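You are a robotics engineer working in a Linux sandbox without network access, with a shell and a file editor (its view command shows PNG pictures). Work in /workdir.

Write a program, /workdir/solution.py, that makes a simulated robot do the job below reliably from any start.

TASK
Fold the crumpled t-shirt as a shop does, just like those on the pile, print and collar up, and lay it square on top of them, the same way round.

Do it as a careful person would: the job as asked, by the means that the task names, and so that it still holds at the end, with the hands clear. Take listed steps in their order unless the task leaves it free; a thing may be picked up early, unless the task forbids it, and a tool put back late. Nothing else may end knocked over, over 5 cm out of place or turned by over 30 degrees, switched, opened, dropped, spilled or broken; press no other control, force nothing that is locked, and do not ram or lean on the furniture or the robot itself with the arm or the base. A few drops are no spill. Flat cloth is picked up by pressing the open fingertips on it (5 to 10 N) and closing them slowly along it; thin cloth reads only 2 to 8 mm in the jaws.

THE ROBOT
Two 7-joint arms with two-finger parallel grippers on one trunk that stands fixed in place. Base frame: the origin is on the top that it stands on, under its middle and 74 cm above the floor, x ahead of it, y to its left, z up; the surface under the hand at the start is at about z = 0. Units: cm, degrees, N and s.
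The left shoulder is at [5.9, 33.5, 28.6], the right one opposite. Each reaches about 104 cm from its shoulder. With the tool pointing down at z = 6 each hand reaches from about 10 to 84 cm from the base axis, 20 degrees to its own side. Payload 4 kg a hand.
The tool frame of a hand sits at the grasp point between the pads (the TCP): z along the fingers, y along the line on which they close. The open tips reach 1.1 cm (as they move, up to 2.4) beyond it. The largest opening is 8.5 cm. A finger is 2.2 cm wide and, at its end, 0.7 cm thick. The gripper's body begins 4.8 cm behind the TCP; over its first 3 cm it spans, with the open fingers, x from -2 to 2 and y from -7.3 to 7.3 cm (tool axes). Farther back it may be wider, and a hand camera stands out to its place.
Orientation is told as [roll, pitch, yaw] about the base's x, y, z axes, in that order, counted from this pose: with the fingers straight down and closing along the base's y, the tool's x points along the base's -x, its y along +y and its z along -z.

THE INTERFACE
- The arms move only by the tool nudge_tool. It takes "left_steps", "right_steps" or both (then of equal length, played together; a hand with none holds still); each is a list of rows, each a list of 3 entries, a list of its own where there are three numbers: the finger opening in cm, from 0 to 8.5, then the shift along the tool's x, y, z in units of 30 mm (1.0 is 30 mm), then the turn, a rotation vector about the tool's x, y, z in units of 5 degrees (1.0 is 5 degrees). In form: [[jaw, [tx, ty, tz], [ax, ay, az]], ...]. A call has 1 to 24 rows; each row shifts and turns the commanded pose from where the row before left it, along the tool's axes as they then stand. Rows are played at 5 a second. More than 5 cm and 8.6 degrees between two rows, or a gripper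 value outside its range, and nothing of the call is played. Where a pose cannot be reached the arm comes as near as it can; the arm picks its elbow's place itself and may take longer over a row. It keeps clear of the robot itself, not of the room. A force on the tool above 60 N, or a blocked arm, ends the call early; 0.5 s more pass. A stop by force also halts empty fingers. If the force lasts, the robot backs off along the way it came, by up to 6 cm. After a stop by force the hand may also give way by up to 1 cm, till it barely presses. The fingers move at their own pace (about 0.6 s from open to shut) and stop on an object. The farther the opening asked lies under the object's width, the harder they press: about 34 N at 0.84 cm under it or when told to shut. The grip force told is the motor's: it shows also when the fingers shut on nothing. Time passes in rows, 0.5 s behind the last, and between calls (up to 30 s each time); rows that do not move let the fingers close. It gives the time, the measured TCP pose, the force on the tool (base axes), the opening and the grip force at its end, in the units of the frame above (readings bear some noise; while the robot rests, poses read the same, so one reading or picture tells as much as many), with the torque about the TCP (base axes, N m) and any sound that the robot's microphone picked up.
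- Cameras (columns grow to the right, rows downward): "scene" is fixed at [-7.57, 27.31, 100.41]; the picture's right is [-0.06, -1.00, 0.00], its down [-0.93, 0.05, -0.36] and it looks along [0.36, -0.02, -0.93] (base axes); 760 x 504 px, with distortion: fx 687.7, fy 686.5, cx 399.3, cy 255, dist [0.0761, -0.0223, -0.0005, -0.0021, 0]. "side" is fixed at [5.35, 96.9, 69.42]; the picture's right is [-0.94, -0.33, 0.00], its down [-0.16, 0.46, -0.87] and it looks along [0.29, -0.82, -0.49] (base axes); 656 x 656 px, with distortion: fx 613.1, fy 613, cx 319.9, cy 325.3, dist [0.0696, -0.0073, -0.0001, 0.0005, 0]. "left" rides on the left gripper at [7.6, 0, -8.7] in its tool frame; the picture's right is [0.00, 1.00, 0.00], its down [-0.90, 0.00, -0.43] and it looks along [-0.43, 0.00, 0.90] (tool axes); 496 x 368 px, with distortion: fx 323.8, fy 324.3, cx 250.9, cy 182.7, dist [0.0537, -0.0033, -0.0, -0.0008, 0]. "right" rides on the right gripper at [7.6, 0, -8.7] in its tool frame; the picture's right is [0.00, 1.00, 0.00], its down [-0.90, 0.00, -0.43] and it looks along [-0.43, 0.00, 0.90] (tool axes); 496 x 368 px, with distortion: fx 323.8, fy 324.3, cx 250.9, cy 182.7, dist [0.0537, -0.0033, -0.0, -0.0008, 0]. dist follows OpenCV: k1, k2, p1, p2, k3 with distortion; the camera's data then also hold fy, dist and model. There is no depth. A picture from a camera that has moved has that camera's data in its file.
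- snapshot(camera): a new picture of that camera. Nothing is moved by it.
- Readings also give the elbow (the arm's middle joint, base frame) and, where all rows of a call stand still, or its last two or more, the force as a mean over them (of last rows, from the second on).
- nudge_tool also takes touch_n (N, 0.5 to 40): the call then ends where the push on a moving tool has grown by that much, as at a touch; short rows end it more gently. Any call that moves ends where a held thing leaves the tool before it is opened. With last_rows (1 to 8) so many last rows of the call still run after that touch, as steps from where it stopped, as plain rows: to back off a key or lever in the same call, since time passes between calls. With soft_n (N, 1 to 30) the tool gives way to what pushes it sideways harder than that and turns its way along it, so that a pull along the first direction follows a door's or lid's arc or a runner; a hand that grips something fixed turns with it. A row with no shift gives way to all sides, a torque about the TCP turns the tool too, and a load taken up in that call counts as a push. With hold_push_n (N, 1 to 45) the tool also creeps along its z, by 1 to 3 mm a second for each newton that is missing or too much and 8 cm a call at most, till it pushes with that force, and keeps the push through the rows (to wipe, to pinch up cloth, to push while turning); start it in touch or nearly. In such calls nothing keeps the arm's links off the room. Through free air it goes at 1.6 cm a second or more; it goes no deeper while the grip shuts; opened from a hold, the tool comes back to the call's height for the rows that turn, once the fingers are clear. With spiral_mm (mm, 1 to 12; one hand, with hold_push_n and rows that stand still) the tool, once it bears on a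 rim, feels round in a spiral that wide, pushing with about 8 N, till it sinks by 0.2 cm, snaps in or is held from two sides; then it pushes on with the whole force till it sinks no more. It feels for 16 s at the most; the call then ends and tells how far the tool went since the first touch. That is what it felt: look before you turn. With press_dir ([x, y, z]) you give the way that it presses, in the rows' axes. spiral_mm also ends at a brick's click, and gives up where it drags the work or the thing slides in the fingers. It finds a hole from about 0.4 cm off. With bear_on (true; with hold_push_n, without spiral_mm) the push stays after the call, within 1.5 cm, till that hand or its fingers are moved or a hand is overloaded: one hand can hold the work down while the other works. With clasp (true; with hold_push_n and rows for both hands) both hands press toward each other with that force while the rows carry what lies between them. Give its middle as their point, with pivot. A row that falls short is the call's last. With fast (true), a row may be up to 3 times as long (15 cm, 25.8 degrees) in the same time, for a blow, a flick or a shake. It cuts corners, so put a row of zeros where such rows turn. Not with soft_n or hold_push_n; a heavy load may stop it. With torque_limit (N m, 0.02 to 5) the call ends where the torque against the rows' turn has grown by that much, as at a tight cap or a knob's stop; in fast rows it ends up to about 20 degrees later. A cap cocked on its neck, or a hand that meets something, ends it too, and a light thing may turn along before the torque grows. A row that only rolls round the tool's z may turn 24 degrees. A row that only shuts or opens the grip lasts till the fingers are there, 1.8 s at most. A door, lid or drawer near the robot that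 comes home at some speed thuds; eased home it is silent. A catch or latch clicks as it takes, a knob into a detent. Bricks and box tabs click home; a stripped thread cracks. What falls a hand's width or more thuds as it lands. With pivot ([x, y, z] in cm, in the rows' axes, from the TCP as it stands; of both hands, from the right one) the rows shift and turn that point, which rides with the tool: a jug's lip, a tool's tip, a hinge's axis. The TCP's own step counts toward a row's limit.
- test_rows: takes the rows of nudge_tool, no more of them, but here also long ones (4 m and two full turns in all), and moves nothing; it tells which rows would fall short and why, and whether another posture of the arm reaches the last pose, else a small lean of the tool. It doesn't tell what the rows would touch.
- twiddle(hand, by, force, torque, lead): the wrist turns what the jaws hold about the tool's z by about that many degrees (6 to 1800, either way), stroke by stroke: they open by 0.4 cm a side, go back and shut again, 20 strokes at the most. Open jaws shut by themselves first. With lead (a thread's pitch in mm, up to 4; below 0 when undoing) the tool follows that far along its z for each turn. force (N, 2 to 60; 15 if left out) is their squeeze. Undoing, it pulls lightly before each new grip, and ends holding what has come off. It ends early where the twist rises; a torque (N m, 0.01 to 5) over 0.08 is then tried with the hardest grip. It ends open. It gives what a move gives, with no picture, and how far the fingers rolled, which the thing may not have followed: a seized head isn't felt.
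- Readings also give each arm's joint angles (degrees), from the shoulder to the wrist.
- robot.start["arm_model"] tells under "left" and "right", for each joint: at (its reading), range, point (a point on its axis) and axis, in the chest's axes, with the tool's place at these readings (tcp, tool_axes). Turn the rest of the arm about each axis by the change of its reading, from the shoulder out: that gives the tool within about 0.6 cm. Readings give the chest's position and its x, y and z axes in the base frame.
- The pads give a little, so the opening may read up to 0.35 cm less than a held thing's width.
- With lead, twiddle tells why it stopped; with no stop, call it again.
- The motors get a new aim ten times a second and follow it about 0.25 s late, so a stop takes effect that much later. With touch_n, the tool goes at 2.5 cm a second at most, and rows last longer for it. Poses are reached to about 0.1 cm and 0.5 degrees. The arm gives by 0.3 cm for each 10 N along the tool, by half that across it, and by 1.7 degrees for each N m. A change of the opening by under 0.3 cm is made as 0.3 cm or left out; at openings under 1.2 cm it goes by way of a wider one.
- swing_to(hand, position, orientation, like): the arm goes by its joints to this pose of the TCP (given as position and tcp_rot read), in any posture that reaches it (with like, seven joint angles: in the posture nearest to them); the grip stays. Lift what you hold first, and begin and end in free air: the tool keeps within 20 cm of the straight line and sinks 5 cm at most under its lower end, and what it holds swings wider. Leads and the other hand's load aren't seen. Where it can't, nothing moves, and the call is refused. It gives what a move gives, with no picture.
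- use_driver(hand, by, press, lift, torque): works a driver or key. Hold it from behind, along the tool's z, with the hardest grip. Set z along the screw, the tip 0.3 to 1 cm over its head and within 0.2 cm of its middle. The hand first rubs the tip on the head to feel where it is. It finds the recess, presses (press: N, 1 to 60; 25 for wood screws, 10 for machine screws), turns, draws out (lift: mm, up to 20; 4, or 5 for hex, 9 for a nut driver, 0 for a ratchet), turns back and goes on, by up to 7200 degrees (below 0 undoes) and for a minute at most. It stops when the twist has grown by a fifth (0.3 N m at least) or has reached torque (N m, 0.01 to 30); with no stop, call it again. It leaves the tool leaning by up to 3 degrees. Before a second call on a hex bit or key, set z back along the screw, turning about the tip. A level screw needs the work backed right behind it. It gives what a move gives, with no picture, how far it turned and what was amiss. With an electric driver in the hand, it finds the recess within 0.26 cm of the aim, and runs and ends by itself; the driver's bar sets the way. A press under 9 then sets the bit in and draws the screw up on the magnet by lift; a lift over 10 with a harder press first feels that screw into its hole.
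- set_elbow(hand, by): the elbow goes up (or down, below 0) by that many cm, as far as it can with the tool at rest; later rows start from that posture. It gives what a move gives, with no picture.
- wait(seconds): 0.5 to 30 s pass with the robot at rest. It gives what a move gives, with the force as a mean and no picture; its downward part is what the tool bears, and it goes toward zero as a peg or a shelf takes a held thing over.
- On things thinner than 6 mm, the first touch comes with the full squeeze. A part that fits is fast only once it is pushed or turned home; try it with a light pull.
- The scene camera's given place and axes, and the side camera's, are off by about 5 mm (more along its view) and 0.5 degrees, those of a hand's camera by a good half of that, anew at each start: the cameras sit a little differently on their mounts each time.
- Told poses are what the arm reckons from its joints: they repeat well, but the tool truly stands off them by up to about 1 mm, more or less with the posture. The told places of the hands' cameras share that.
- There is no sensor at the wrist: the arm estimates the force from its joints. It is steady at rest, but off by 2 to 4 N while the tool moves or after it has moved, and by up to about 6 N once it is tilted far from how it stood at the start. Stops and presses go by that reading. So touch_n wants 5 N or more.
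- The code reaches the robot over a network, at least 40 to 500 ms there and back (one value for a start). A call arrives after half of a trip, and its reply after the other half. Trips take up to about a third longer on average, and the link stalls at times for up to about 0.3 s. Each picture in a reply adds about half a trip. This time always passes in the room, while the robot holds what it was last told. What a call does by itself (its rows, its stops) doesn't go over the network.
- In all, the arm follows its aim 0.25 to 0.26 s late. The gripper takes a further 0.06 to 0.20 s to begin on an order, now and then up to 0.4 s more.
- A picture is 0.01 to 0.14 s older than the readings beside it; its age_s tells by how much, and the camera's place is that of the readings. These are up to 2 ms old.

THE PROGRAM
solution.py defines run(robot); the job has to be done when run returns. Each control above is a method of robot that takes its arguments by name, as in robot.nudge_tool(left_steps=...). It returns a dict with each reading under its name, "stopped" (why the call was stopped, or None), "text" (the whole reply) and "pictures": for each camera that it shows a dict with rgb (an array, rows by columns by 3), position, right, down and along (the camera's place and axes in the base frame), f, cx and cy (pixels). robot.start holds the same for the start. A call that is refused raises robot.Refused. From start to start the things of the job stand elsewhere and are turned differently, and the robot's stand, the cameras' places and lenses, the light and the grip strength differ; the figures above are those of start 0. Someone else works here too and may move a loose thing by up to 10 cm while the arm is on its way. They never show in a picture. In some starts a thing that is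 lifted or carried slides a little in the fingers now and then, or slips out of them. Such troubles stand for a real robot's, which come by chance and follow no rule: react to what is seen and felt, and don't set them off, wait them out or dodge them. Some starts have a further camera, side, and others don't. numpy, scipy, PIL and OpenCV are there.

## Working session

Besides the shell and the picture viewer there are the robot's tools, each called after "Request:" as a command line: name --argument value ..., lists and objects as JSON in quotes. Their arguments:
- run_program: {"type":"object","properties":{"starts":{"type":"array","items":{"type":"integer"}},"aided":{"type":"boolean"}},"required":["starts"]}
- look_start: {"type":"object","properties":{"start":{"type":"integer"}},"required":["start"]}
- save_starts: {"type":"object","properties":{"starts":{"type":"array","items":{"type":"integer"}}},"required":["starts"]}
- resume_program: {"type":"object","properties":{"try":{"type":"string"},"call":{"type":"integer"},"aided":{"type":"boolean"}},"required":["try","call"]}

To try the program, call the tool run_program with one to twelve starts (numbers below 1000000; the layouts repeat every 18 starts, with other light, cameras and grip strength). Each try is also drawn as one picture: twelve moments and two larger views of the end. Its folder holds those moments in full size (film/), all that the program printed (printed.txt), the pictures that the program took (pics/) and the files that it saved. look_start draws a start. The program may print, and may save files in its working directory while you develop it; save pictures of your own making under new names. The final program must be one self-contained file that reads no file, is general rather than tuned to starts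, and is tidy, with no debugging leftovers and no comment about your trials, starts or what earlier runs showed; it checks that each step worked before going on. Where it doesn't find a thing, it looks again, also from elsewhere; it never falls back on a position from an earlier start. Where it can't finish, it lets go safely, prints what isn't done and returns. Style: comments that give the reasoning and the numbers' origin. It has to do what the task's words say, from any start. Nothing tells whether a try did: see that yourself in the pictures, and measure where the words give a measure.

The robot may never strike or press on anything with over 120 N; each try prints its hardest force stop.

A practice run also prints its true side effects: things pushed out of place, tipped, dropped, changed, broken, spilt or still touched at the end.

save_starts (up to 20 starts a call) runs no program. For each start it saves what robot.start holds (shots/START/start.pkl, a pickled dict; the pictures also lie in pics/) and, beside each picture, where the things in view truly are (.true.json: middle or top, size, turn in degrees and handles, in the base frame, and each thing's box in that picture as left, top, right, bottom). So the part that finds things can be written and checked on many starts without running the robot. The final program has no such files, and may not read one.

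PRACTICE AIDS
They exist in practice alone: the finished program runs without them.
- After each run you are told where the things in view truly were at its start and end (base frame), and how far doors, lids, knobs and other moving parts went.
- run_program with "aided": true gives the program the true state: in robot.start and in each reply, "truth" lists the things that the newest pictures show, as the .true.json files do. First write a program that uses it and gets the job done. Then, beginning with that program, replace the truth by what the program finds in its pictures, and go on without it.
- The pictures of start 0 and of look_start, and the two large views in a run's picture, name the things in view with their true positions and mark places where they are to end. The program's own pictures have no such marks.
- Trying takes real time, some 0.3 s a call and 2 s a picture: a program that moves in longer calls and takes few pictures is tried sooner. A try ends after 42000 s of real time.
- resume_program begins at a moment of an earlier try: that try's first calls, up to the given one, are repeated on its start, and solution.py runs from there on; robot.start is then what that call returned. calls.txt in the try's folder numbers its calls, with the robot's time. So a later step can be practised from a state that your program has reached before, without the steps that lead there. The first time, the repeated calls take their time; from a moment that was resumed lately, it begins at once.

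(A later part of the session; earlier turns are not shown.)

View /workdir/view/o0.png

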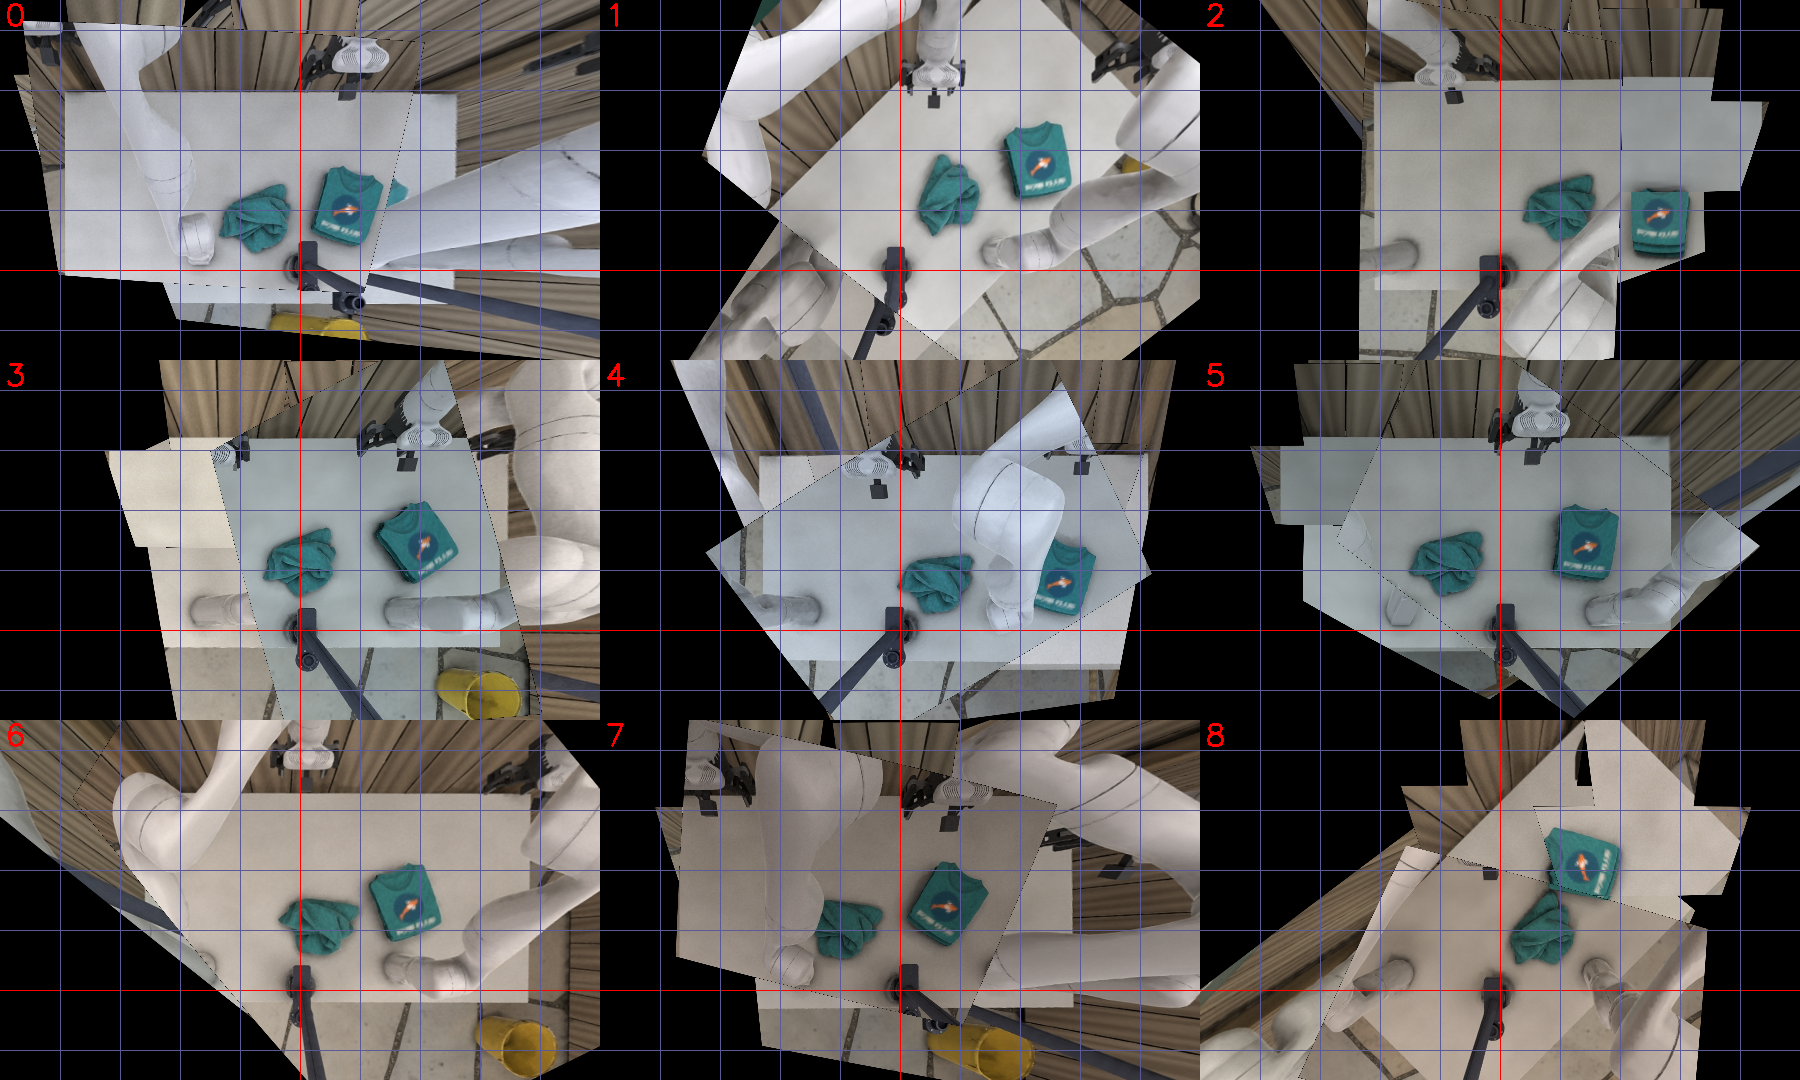

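View /workdir/view/o1.png

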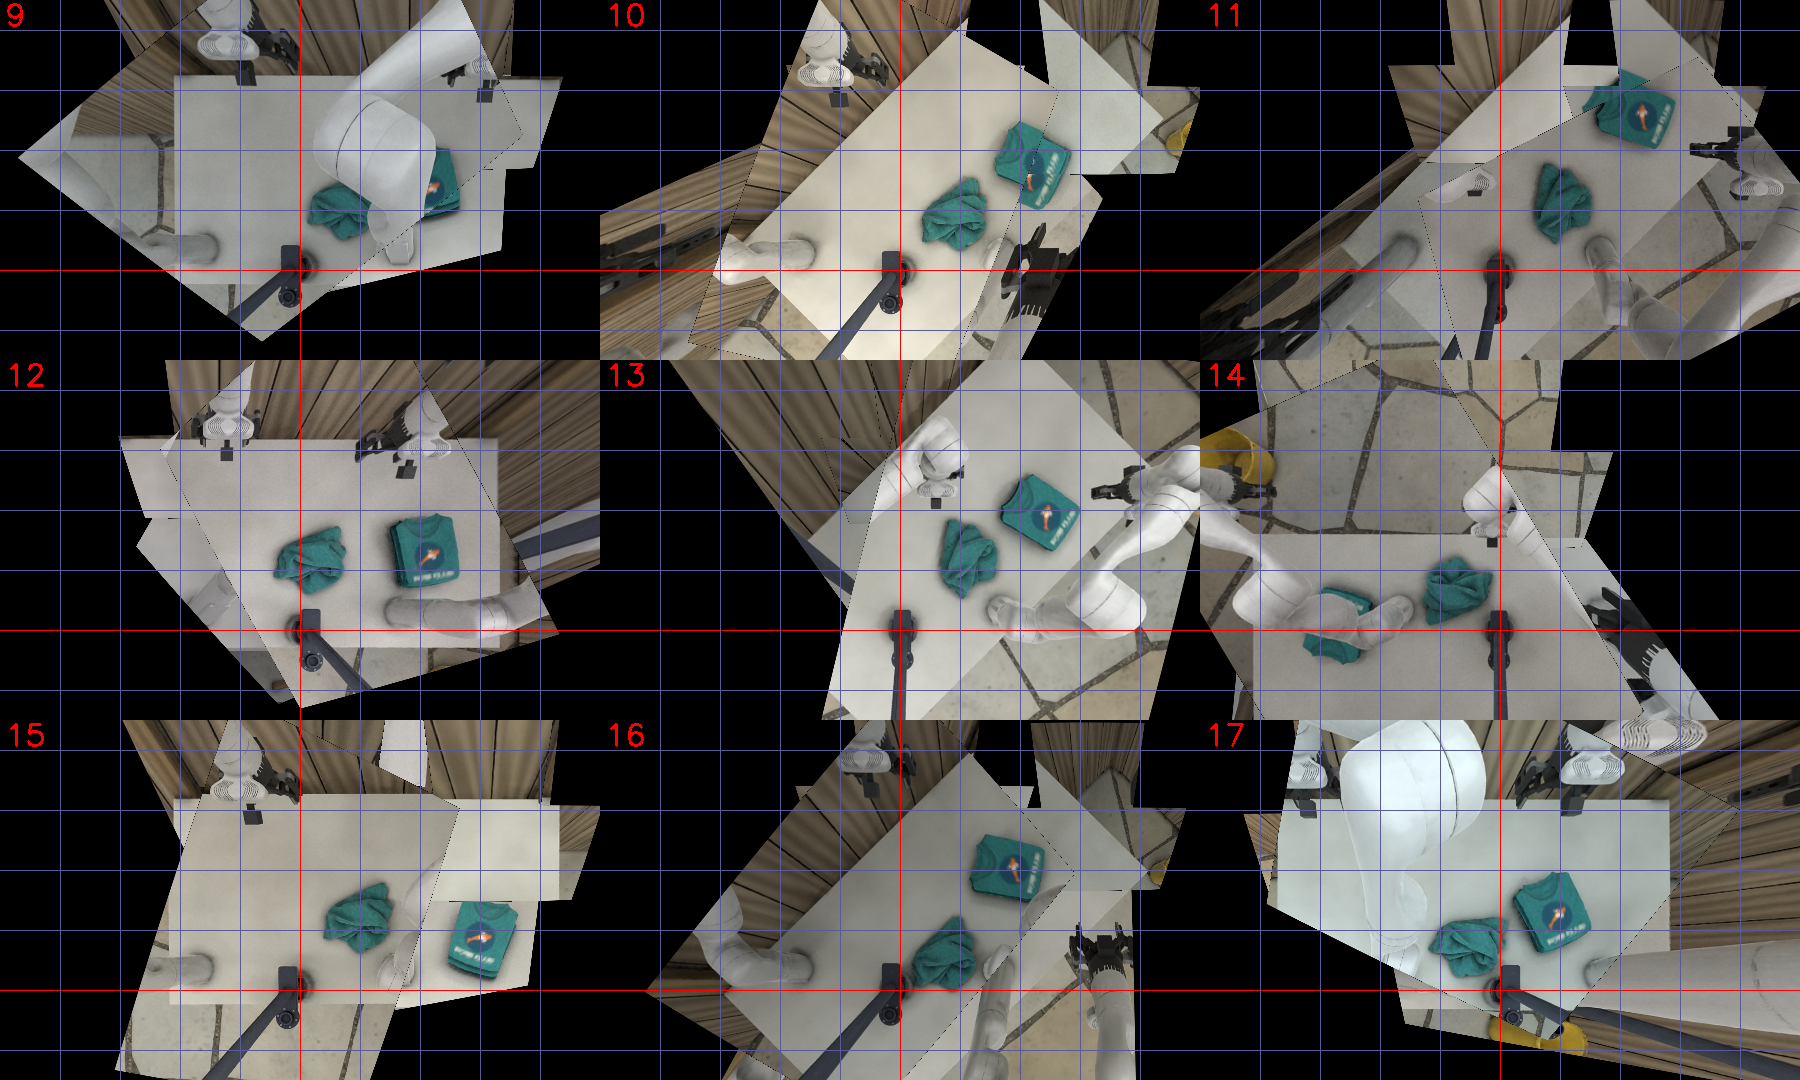

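View /workdir/view/sd.png

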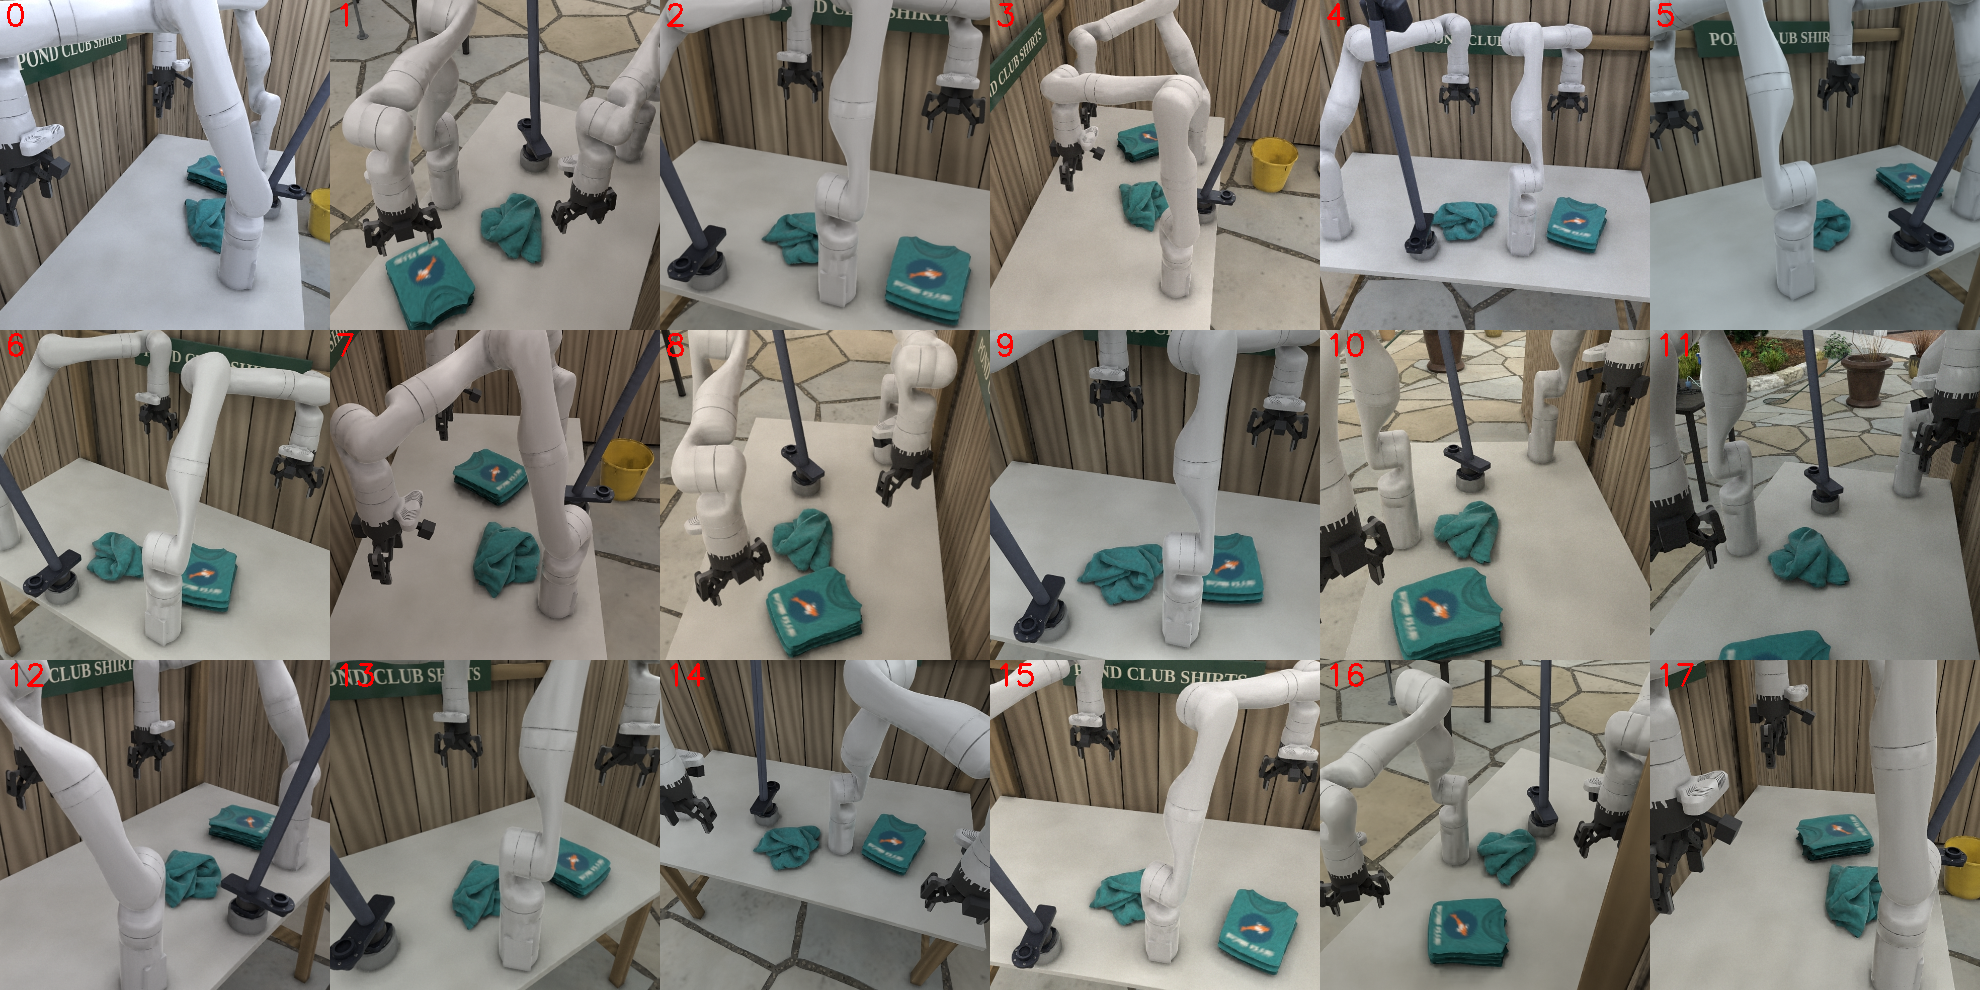

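```bash
cd /workdir && mkdir -p dev && cat > dev/lib0.py <<'EOF'
import time, pickle
import numpy as np, cv2
from scipy.spatial.transform import Rotation as Rot
R0 = np.diag([-1., 1., -1.])
H = ('left', 'right')
def rot(r=0, p=0, y=0): return Rot.from_euler('xyz', [r, p, y], degrees=True).as_matrix() @ R0
def slerp(A, B, t): return A @ Rot.from_rotvec(Rot.from_matrix(A.T @ B).as_rotvec() * t).as_matrix()
def ang(A, B): return np.degrees(Rot.from_matrix(A.T @ B).magnitude())
class Bot:
    def __init__(s, robot):
        s.r = robot; s.last = robot.start; s.n = 0
        s.jaw = {h: (8.5 if s.last[h + '_finger_gap'] > 8.3 else (0 if s.last[h + '_finger_force'] > 5 else s.last[h + '_finger_gap'])) for h in H}
        s.t0 = time.time()
    def pos(s, h): return np.array(s.last[h + '_position'], float)
    def R(s, h): return rot(*s.last[h + '_tcp_rot'])
    def log(s, tag):
        l = s.last
        print(f"[{tag}] t={l['t']} real={time.time()-s.t0:.0f} stop={l['stopped']} pics={list(l.get('pictures',{}))}")
        for h in H:
            print('    ', h, l[h + '_position'], l[h + '_tcp_rot'], 'F', l[h + '_force'], 'gap', l[h + '_finger_gap'], l[h + '_finger_force'], 'q', l[h + '_joint angles'])
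        for t in l.get('truth') or []:
            if 'neck' in t: print('     truth', {k: v for k, v in t.items() if k not in ('box', 'name')})
    def rows(s, h, poses, jaws):
        p, R = s.pos(h), s.R(h); out = []
        for (q, Q), j in zip(poses, jaws):
            out.append([float(j), list(map(float, R.T @ (q - p) / 3)), list(map(float, np.degrees(Rot.from_matrix(R.T @ Q).as_rotvec()) / 5))])
            p, R = np.array(q, float), Q
        return out
    def play(s, paths, jaws=None, tag='', **kw):
        n = len(next(iter(paths.values())))
        for i in range(0, n, 24):
            a = {}
            for h, P in paths.items():
                J = jaws[h][i:i + 24] if jaws and h in jaws else [s.jaw[h]] * len(P[i:i + 24])
                a[h + '_steps'] = s.rows(h, P[i:i + 24], J); s.jaw[h] = J[-1]
            s.last = s.r.nudge_tool(**a, **kw)
            s.log(tag)
            if s.last['stopped']: break
        return s.last
    def go(s, step=4.5, tag='go', jaw=None, kw={}, **goals):
        """goals: hand=[(p,R),...] waypoints (equal counts)"""
        goals = {h: (g if isinstance(g, list) else [g]) for h, g in goals.items()}
        cur = {h: (s.pos(h), s.R(h)) for h in goals}; paths = {h: [] for h in goals}
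        for k in range(len(next(iter(goals.values())))):
            tgt = {h: (np.array(goals[h][k][0], float), goals[h][k][1] if goals[h][k][1] is not None else cur[h][1]) for h in goals}
            n = max(1, *[int(np.ceil(max(np.linalg.norm(tgt[h][0] - cur[h][0]) / step, ang(cur[h][1], tgt[h][1]) / 8))) for h in goals])
            for h in goals:
                paths[h] += [(cur[h][0] + (tgt[h][0] - cur[h][0]) * i / n, slerp(cur[h][1], tgt[h][1], i / n)) for i in range(1, n + 1)]
            cur = tgt
        if jaw: s.jaw.update(jaw)
        return s.play(paths, tag=tag, **kw)
    def grip(s, tag='grip', kw={}, **jaws):
        return s.play({h: [(s.pos(h), s.R(h))] * len(j) for h, j in jaws.items()}, jaws, tag=tag, **kw)
    def snap(s, *cams):
        out = []
        for c in cams:
            s.last = s.r.snapshot(camera=c); out.append(s.last['pictures'][c])
        s.log('snap ' + ','.join(cams))
        return out
EOF
cat > dev/e1.py <<'EOF'
def run(robot):
    b = Bot(robot)
    print(robot.start.get('truth'))
    t = [t for t in robot.start['truth'] if 'neck' in t][0]
    c = np.array(t['centre'])
    b.go(left=([c[0]+5, c[1], 52], rot(0, 25.5, 0)), right=([35, -45, 35], rot()))
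    print(b.last['text'])
    b.snap('left')
    oc = np.array(t['own_corners'][3])
    p = np.array(t['corners'][0]); p[:2] += (c - p)[:2] / np.linalg.norm((c - p)[:2]) * 2.5
    b.go(left=([p[0], p[1], 8], rot()), jaw={'left': 5})
    b.go(left=([p[0], p[1], 0], rot()), step=1, kw=dict(touch_n=6))
    print(b.last['text'])
    b.snap('left')
    b.grip(left=[4, 3, 2, 1, 0, 0, 0], kw=dict(hold_push_n=7))
    print(b.last['text'])
    b.go(left=[([p[0]+5, p[1], 20], rot()), ([32, 10, 55], rot())], step=4)
    b.snap('scene', 'side', 'left')
EOF
cat dev/lib0.py dev/e1.py > solution.py
```

```text
(no output)
```

Request:
run_program --starts '[12]' --aided true

```text
start 12: the program crashed; ended at 5 s after 2 calls; force stops 0; side effects: none; picture: runs/002_start12/film.png
truly, at the start (base frame, cm): teal t-shirt middle [23.5, -4.0, 2.6], its own corners (two of the hem, then the upper outer ends) [[25.4, -4.4, 0.1], [21.2, 0.8, 0.1], [18.6, 4.1, 0.5], [31.1, -10.4, 0.1]], the middle of its top edge [21.9, 7.4, 0.1], 24% lying open; folded teal t-shirt middle [26.2, -38.7, 5.2], turned -81.0 degrees; folded teal t-shirt middle [26.2, -38.2, 3.1], turned -80.0 degrees; folded teal t-shirt middle [26.9, -38.7, 1.0], turned -83.0 degrees
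truly, at the end (base frame, cm): teal t-shirt middle [23.5, -4.0, 2.6], its own corners (two of the hem, then the upper outer ends) [[25.4, -4.4, 0.1], [21.2, 0.8, 0.1], [18.6, 4.1, 0.5], [31.1, -10.4, 0.1]], the middle of its top edge [21.9, 7.4, 0.1], 24% lying open; folded teal t-shirt middle [26.2, -38.7, 5.2], turned -81.0 degrees; folded teal t-shirt middle [26.2, -38.2, 3.1], turned -80.0 degrees; folded teal t-shirt middle [26.9, -38.7, 1.0], turned -83.0 degrees
.9, 2.1], 'yaw': -81.0, 'tilt': 0, 'foot_top_z': [4.2, 6.2]}, {'name': 'folded teal t-shirt', 'centre': [26.2, -38.2, 3.1], 'size': [18.9, 22.9, 2.1], 'yaw': -80.0, 'tilt': 0, 'foot_top_z': [1.8, 4.3]}, {'name': 'folded teal t-shirt', 'centre': [26.9, -38.7, 1.0], 'size': [18.9, 22.9, 2.1], 'yaw': -83.0, 'tilt': 0, 'foot_top_z': [-0.2, 2.2]}]
[go] t=4.2 real=3 stop=None pics=[]
     left [33.5, 4.47, 45.87] [0.0, 18.3, 0.2] F [-1.4, -0.3, -0.4] gap 8.53 0.1 q [19.1, 26.7, -37.3, 51.4, 1.0, 117.5, 125.4]
     right [36.98, -38.04, 33.37] [0.1, -0.1, -0.1] F [-0.4, 1.6, 0.0] gap 8.53 0.1 q [-81.3, 12.2, -84.0, 99.3, 12.3, 79.6, 175.1]
     truth {'centre': [23.5, -4.0, 2.6], 'corners': [[25.4, 7.3, 0.8], [12.0, -2.0, 0.5], [18.4, -12.6, 3.1], [34.6, -11.7, 0.7]], 'top_z': 7.3, 'own_corners': [[25.4, -4.4, 0.1], [21.2, 0.8, 0.1], [18.6, 4.1, 0.5], [31.1, -10.4, 0.1]], 'lies_open': 0.24, 'neck': [21.9, 7.4, 0.1]}
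t: 4.2
left_position: [33.5, 4.47, 45.87]
left_tcp_rot: [0.0, 18.3, 0.2]
left_force: [-1.4, -0.3, -0.4]
left_ft_torque: [-0.1, -0.1, -0.15]
left_finger_gap: 8.53
left_finger_force: 0.1
left_joint angles: [19.1, 26.7, -37.3, 51.4, 1.0, 117.5, 125.4]
left_elbow: [23.8, 27.6, 66.31]
left hand out of reach, approached as far as the arm can: row 8 (row 8: joint 6 at its end (1 is at the shoulder); short by 3.1 cm and 2.0 degrees)
right_position: [36.98, -38.04, 33.37]
right_tcp_rot: [0.1, -0.1, -0.1]
right_force: [-0.4, 1.6, 0.0]
right_ft_torque: [-0.31, -0.09, -0.12]
right_finger_gap: 8.53
right_finger_force: 0.1
right_joint angles: [-81.3, 12.2, -84.0, 99.3, 12.3, 79.6, 175.1]
right_elbow: [6.2, -41.3, 69.79]
left joints allow a turn about the tool's z of: [50.0, -310.0]
right joints allow a turn about the tool's z of: [360.0, -60.0]
chest position: [0.0, 0.0, 28.59]
chest axes: [[1.0, 0.0, 0.0], [0.0, 1.0, 0.0], [0.0, 0.0, 1.0]]
Traceback (most recent call last):
  File "solution.py", line 67, in run
    b.snap('left')
    ~~~~~~^^^^^^^^
  File "solution.py", line 58, in snap
    s.log('snap ' + ','.join(cams))
    ~~~~~^^^^^^^^^^^^^^^^^^^^^^^^^^
  File "solution.py", line 18, in log
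    print(f"[{tag}] t={l['t']} real={time.time()-s.t0:.0f} stop={l['stopped']} pics={list(l.get('pictures',{}))}")
                       ~^^^^^
KeyError: 't'
```

```bash
cd /workdir && ls -R runs/002_start12 && cat runs/002_start12/calls.txt | cut -c1-300
```

```text
runs/002_start12:
calls.txt
film
film.png
pics
printed.txt
solution.py

runs/002_start12/film:
00_0s.png
01_0s.png
02_0s.png
03_0s.png
04_0s.png
05_0s.png
06_5s.png
07_5s.png
08_5s.png
09_5s.png
10_5s.png
11_5s.png

runs/002_start12/pics:
000_left.json
000_left.png
000_right.json
000_right.png
000_scene.json
000_scene.png
000_side.json
000_side.png
002_left.json
002_left.png
1 4.2 s nudge_tool
2 4.4 s snapshot
```

View /workdir/runs/002_start12/film.png

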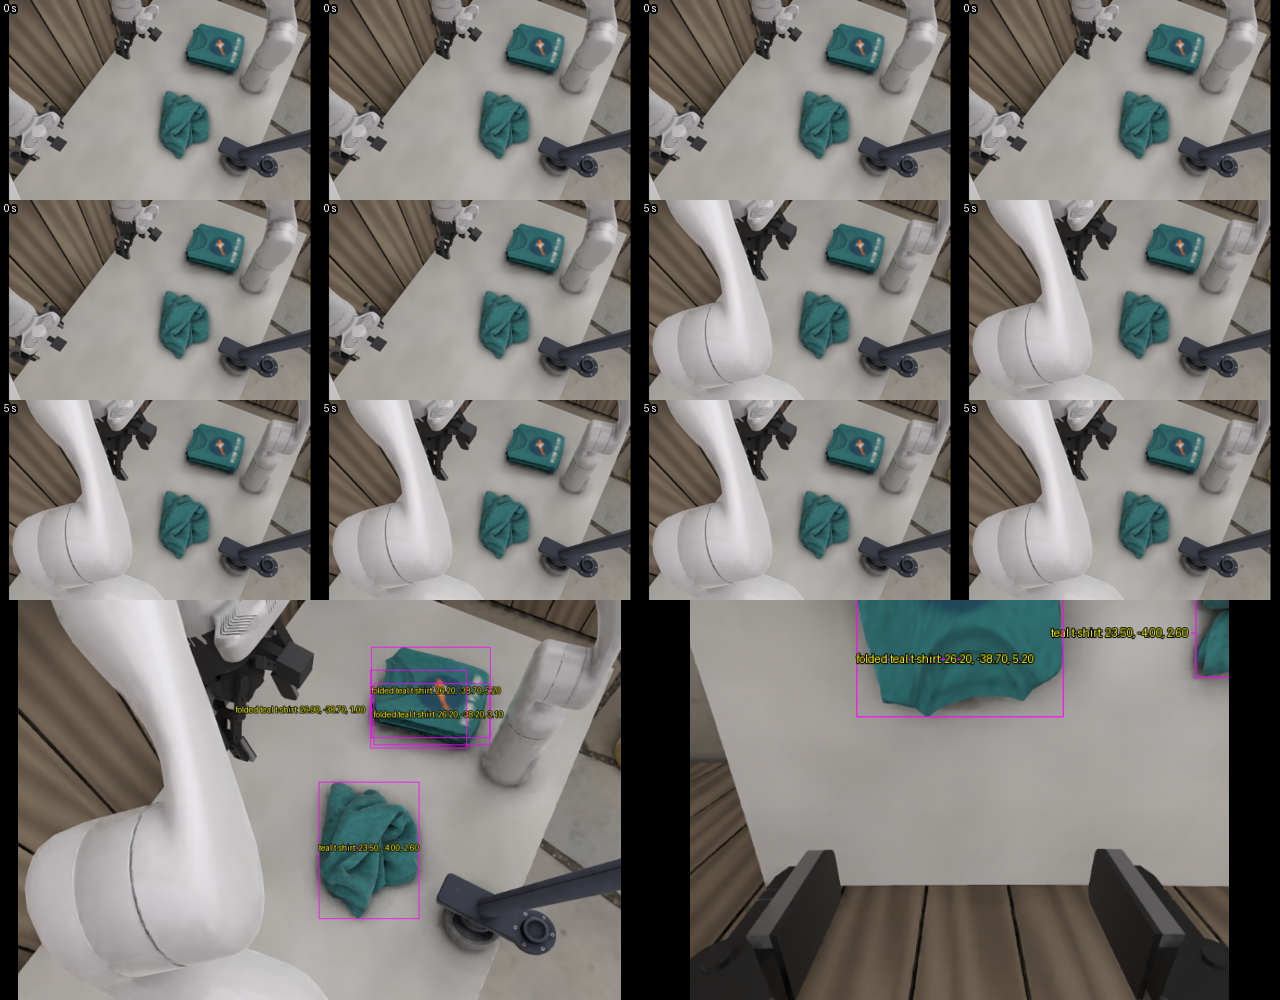

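```bash
cd /workdir && python3 - <<'EOF'
s=open('dev/lib0.py').read()
s=s.replace("""            s.last = s.r.snapshot(camera=c); out.append(s.last['pictures'][c])
        s.log('snap ' + ','.join(cams))
""","""            r = s.r.snapshot(camera=c); out.append(r['pictures'][c])
        print('snap', cams, f'real={time.time()-s.t0:.0f}')
""")
s=s.replace("""        for h in H:
            print('    ',""","""        for x in l['text'].splitlines():
            if ':' not in x or x.split(':')[0] not in l and 'allow a turn' not in x: print('     !!', x)
        for h in H:
            print('    ',""")
open('dev/lib0.py','w').write(s)
EOF
cat > dev/e1.py <<'EOF'
def run(robot):
    b = Bot(robot)
    t = [t for t in robot.start['truth'] if 'neck' in t][0]
    c = np.array(t['centre'])
    b.go(left=[([35, 5, 40], rot(0, 0, 70)), ([c[0]-5, c[1], 48], rot(0, 25.5, 140))], right=[([40, -35, 35], rot(0,0,-70)),([35, -45, 35], rot(0,0,-170))])
    b.snap('left')
    p = np.array(t['corners'][0]); p[:2] += (c - p)[:2] / np.linalg.norm((c - p)[:2]) * 2.5
    R = rot(0,0,120)
    b.go(left=([p[0], p[1], 8], R), jaw={'left': 5})
    b.go(left=([p[0], p[1], 0], R), step=1, kw=dict(touch_n=6))
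    print(b.last['text'])
    b.snap('left')
    b.grip(left=[4, 3, 2, 1, 0, 0, 0], kw=dict(hold_push_n=7))
    print(b.last['text'])
    b.go(left=[([p[0]+5, p[1], 20], R), ([32, 10, 55], R)], step=4)
    b.snap('scene', 'side', 'left')
EOF
cat dev/lib0.py dev/e1.py > solution.py
```

```text
(no output)
```

Request:
run_program --starts '[12]' --aided true

```text
start 12: the program ran to its end; ended at 20 s after 10 calls; force stops 0; side effects: club tee is still touched; picture: runs/003_start12/film.png
truly, at the start (base frame, cm): teal t-shirt middle [23.5, -4.0, 2.6], its own corners (two of the hem, then the upper outer ends) [[25.4, -4.4, 0.1], [21.2, 0.8, 0.1], [18.6, 4.1, 0.5], [31.1, -10.4, 0.1]], the middle of its top edge [21.9, 7.4, 0.1], 24% lying open; folded teal t-shirt middle [26.2, -38.7, 5.2], turned -81.0 degrees; folded teal t-shirt middle [26.2, -38.2, 3.1], turned -80.0 degrees; folded teal t-shirt middle [26.9, -38.7, 1.0], turned -83.0 degrees
truly, at the end (base frame, cm): teal t-shirt middle [32.6, 7.2, 37.3], its own corners (two of the hem, then the upper outer ends) [[33.7, 3.4, 18.9], [32.1, 8.7, 17.7], [30.7, 12.2, 29.0], [39.5, 5.8, 36.4]], the middle of its top edge [30.4, 14.6, 49.7], 12% lying open; folded teal t-shirt middle [26.2, -38.7, 5.2], turned -81.0 degrees; folded teal t-shirt middle [26.2, -38.2, 3.1], turned -80.0 degrees; folded teal t-shirt middle [26.9, -38.7, 1.0], turned -83.0 degrees
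ap: 8.53
right_finger_force: 0.0
right_joint angles: [-22.0, 0.4, 0.8, 98.2, -0.1, 81.4, 33.1]
right_elbow: [6.09, -33.59, 70.71]
left joints allow a turn about the tool's z of: [240.0, -250.0]
chest position: [0.0, 0.0, 28.59]
chest axes: [[1.0, 0.0, 0.0], [0.0, 1.0, 0.0], [0.0, 0.0, 1.0]]
stopped in row 7 (left hand): the force on the tool changed by as much as was asked; the commanded pose now lies on the row's line, as far along as the tool got
snap ('left',) real=38
[grip] t=15.0 real=78 stop=None pics=[]
     left [24.99, 4.69, 2.83] [0.1, 0.5, 119.8] F [-2.4, -1.0, 7.3] gap 0.68 12.5 q [36.0, 37.7, -27.2, 126.1, 41.6, 24.7, -36.7]
     right [35.0, -44.98, 34.99] [-0.1, 0.1, -169.7] F [0.5, 1.3, -0.2] gap 8.53 0.1 q [-22.0, 0.4, 0.8, 98.2, -0.1, 81.4, 33.1]
     truth {'centre': [23.8, -3.6, 2.1], 'corners': [[20.2, 10.1, 0.5], [11.8, -2.2, 0.6], [25.8, -14.0, 0.9], [35.2, -11.3, 0.2]], 'top_z': 6.4, 'own_corners': [[25.4, -4.4, 0.1], [20.9, 0.4, 0.1], [18.3, 3.9, 0.5], [31.1, -10.4, 0.1]], 'lies_open': 0.24, 'neck': [22.2, 8.4, 0.3]}
t: 15.0
left_position: [24.99, 4.69, 2.83]
left_tcp_rot: [0.1, 0.5, 119.8]
left_force: [-2.4, -1.0, 7.3]
left_mean force: [-1.99, -1.13, 7.19]
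left_ft_torque: [-0.18, -0.11, -0.24]
left_finger_gap: 0.68
left_finger_force: 12.5
left_joint angles: [36.0, 37.7, -27.2, 126.1, 41.6, 24.7, -36.7]
left_elbow: [27.0, 18.49, 62.1]
right_position: [35.0, -44.98, 34.99]
right_tcp_rot: [-0.1, 0.1, -169.7]
right_force: [0.5, 1.3, -0.2]
right_mean force: [0.61, 1.34, -0.31]
right_ft_torque: [-0.2, 0.13, -0.21]
right_finger_gap: 8.53
right_finger_force: 0.1
right_joint angles: [-22.0, 0.4, 0.8, 98.2, -0.1, 81.4, 33.1]
right_elbow: [6.09, -33.59, 70.71]
left joints allow a turn about the tool's z of: [240.0, -250.0]
chest position: [0.0, 0.0, 28.59]
chest axes: [[1.0, 0.0, 0.0001], [0.0, 1.0, 0.0], [-0.0001, 0.0, 1.0]]
[go] t=19.2 real=122 stop=None pics=[]
     left [31.88, 9.6, 53.3] [-0.3, -0.4, 120.2] F [-0.9, -1.0, -1.8] gap 0.68 11.6 q [17.7, 12.2, -36.3, 52.6, 8.5, 117.6, 10.3]
     right [35.01, -44.97, 34.99] [-0.1, 0.1, -169.7] F [0.6, 1.4, -0.3] gap 8.53 0.1 q [-22.0, 0.4, 0.8, 98.2, -0.1, 81.4, 33.1]
     truth {'centre': [32.6, 7.2, 37.3], 'corners': [[27.9, 17.8, 49.4], [23.7, 4.8, 20.9], [41.3, 1.5, 36.8], [38.5, 10.6, 35.3]], 'top_z': 53.7, 'own_corners': [[33.7, 3.6, 18.9], [32.1, 8.9, 17.7], [30.7, 12.3, 29.1], [39.5, 5.8, 36.4]], 'lies_open': 0.12, 'neck': [30.4, 14.6, 49.7]}
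snap ('scene', 'side', 'left') real=133
```

```bash
cd /workdir; grep -E '^\[|snap|!!' runs/003_start12/printed.txt; cat > mont.py <<'EOF'
import sys,cv2,numpy as np,glob
# mont.py out cols height files...
out,cols,h=sys.argv[1],int(sys.argv[2]),int(sys.argv[3])
ims=[]
for f in sys.argv[4:]:
    im=cv2.imread(f); im=cv2.resize(im,(int(im.shape[1]*h/im.shape[0]),h),interpolation=cv2.INTER_AREA)
    cv2.putText(im,f.split('/')[-1][:-4],(3,14),0,.5,(0,0,255),1); ims.append(im)
rows=[np.hstack(ims[i:i+cols]) for i in range(0,len(ims),cols)]
W=max(r.shape[1] for r in rows)
cv2.imwrite(out,np.vstack([np.pad(r,((0,0),(0,W-r.shape[1]),(0,0))) for r in rows]))
EOF
ls runs/003_start12/pics/*.png; python3 mont.py view/a.png 3 420 $(ls runs/003_start12/pics/*.png | grep -v 000_)
```

```text
[go] t=5.1 real=3 stop=None pics=[]
snap ('left',) real=4
[go] t=8.2 real=8 stop=None pics=[]
[go] t=11.4 real=35 stop=stopped in row 7 (left hand): the force on the tool changed by as much as was asked; the commanded pose now lies on the row's line, as far along as the tool got pics=[]
snap ('left',) real=38
[grip] t=15.0 real=78 stop=None pics=[]
[go] t=19.2 real=122 stop=None pics=[]
snap ('scene', 'side', 'left') real=133
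runs/003_start12/pics/000_left.png
runs/003_start12/pics/000_right.png
runs/003_start12/pics/000_scene.png
runs/003_start12/pics/000_side.png
runs/003_start12/pics/003_left.png
runs/003_start12/pics/007_left.png
runs/003_start12/pics/011_scene.png
runs/003_start12/pics/012_side.png
runs/003_start12/pics/013_left.png
```

View /workdir/view/a.png

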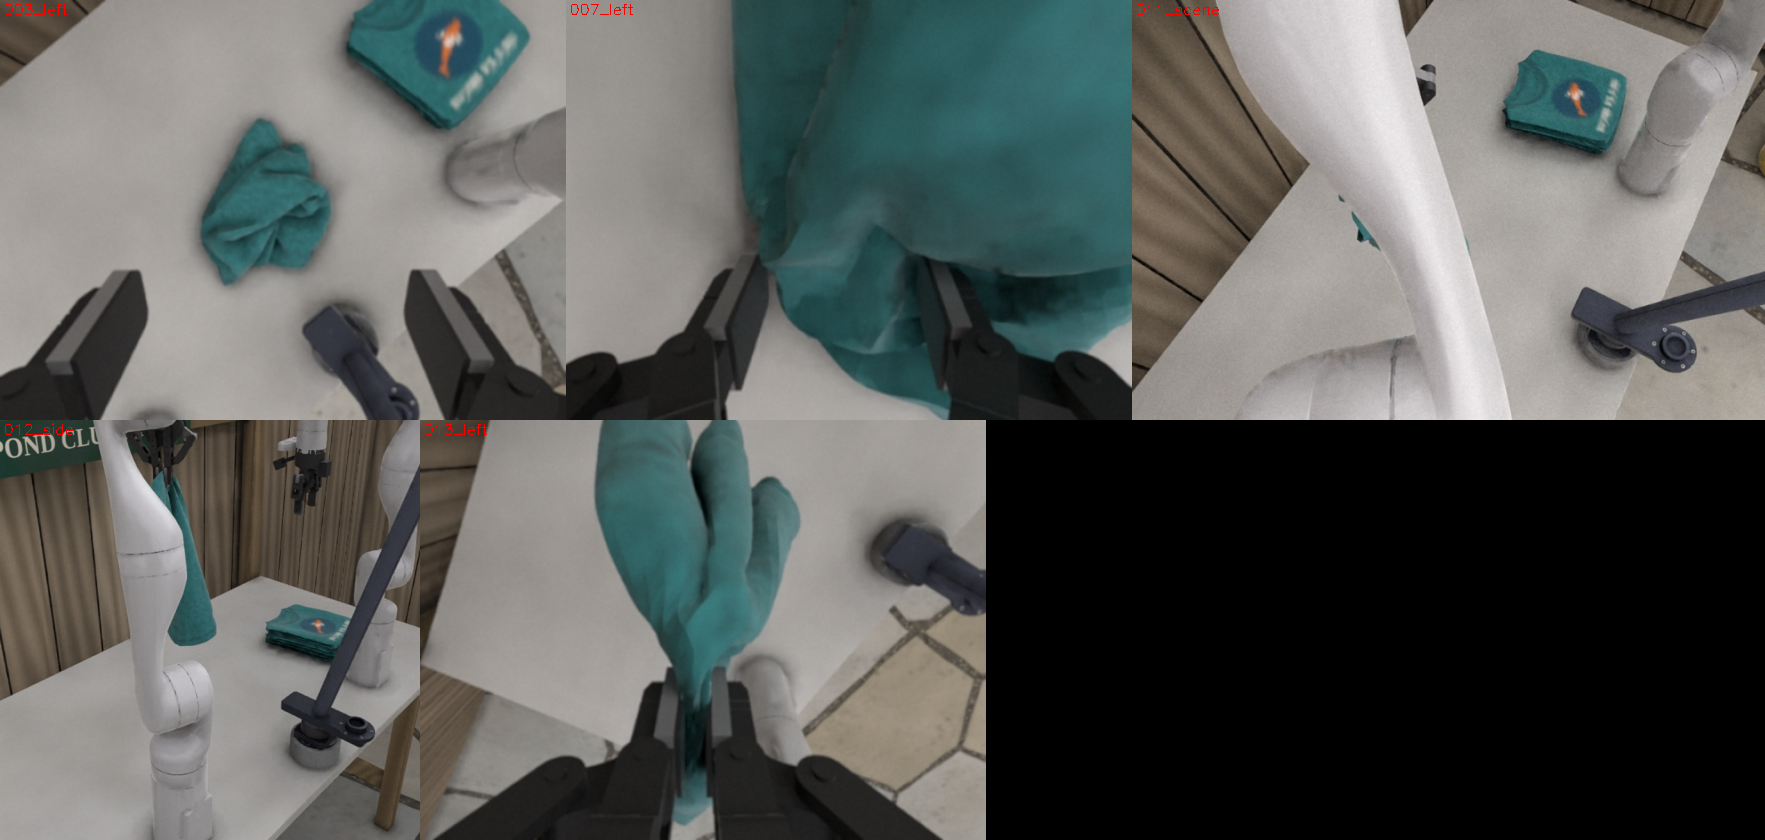

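```bash
which gcc g++ cc clang tcc as ld rustc go node java julia make; python3 --version; python3 - <<'EOF'
import pkgutil
print(sorted(m.name for m in pkgutil.iter_modules() if 'site-packages' in str(m.module_finder) or 'dist-packages' in str(m.module_finder)))
EOF
lscpu | grep -E 'Model name|Flags' | cut -c1-600
cd /workdir; cat > dev/e2.py <<'EOF'
def shirt(b): return [t for t in b.last['truth'] if 'neck' in t][0]
def run(robot):
    b = Bot(robot)
    print('wall clock', time.strftime('%X'))
    t = shirt(b)
    c = np.array(t['centre'])
    b.go(left=[([35, 25, 40], rot(0, 0, 70))], right=[([35, -35, 35], rot(0,0,-70))])
    p = np.array(t['corners'][3]); p[:2] += (c - p)[:2] / np.linalg.norm((c - p)[:2]) * 2.0
    R = rot(0,0,120)
    b.go(left=([p[0], p[1], 5], R), jaw={'left': 4})
    b.go(left=([p[0], p[1], 0], R), step=1, kw=dict(touch_n=6))
    b.grip(left=[3, 2, 1, 0, 0], kw=dict(hold_push_n=7))
    b.go(left=[([p[0], p[1], 20], R), ([32, 10, 62], rot(0,40,120))], step=4.8)
    b.snap('side', 'left')
    print('wall clock', time.strftime('%X'))
EOF
cat dev/lib0.py dev/e2.py > solution.py
```

```text
Python 3.13.15
['OpenGL', 'PIL', 'absl', 'etils', 'fsspec', 'glfw', 'importlib_resources', 'mujoco', 'numpy', 'scipy', 'typing_extensions', 'zipp']
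which: no gcc in (/usr/local/sbin:/usr/local/bin:/usr/sbin:/usr/bin:/sbin:/bin)
which: no g++ in (/usr/local/sbin:/usr/local/bin:/usr/sbin:/usr/bin:/sbin:/bin)
which: no cc in (/usr/local/sbin:/usr/local/bin:/usr/sbin:/usr/bin:/sbin:/bin)
which: no clang in (/usr/local/sbin:/usr/local/bin:/usr/sbin:/usr/bin:/sbin:/bin)
which: no tcc in (/usr/local/sbin:/usr/local/bin:/usr/sbin:/usr/bin:/sbin:/bin)
which: no as in (/usr/local/sbin:/usr/local/bin:/usr/sbin:/usr/bin:/sbin:/bin)
which: no ld in (/usr/local/sbin:/usr/local/bin:/usr/sbin:/usr/bin:/sbin:/bin)
which: no rustc in (/usr/local/sbin:/usr/local/bin:/usr/sbin:/usr/bin:/sbin:/bin)
which: no go in (/usr/local/sbin:/usr/local/bin:/usr/sbin:/usr/bin:/sbin:/bin)
which: no node in (/usr/local/sbin:/usr/local/bin:/usr/sbin:/usr/bin:/sbin:/bin)
which: no java in (/usr/local/sbin:/usr/local/bin:/usr/sbin:/usr/bin:/sbin:/bin)
which: no julia in (/usr/local/sbin:/usr/local/bin:/usr/sbin:/usr/bin:/sbin:/bin)
which: no make in (/usr/local/sbin:/usr/local/bin:/usr/sbin:/usr/bin:/sbin:/bin)
bash: lscpu: command not found
```

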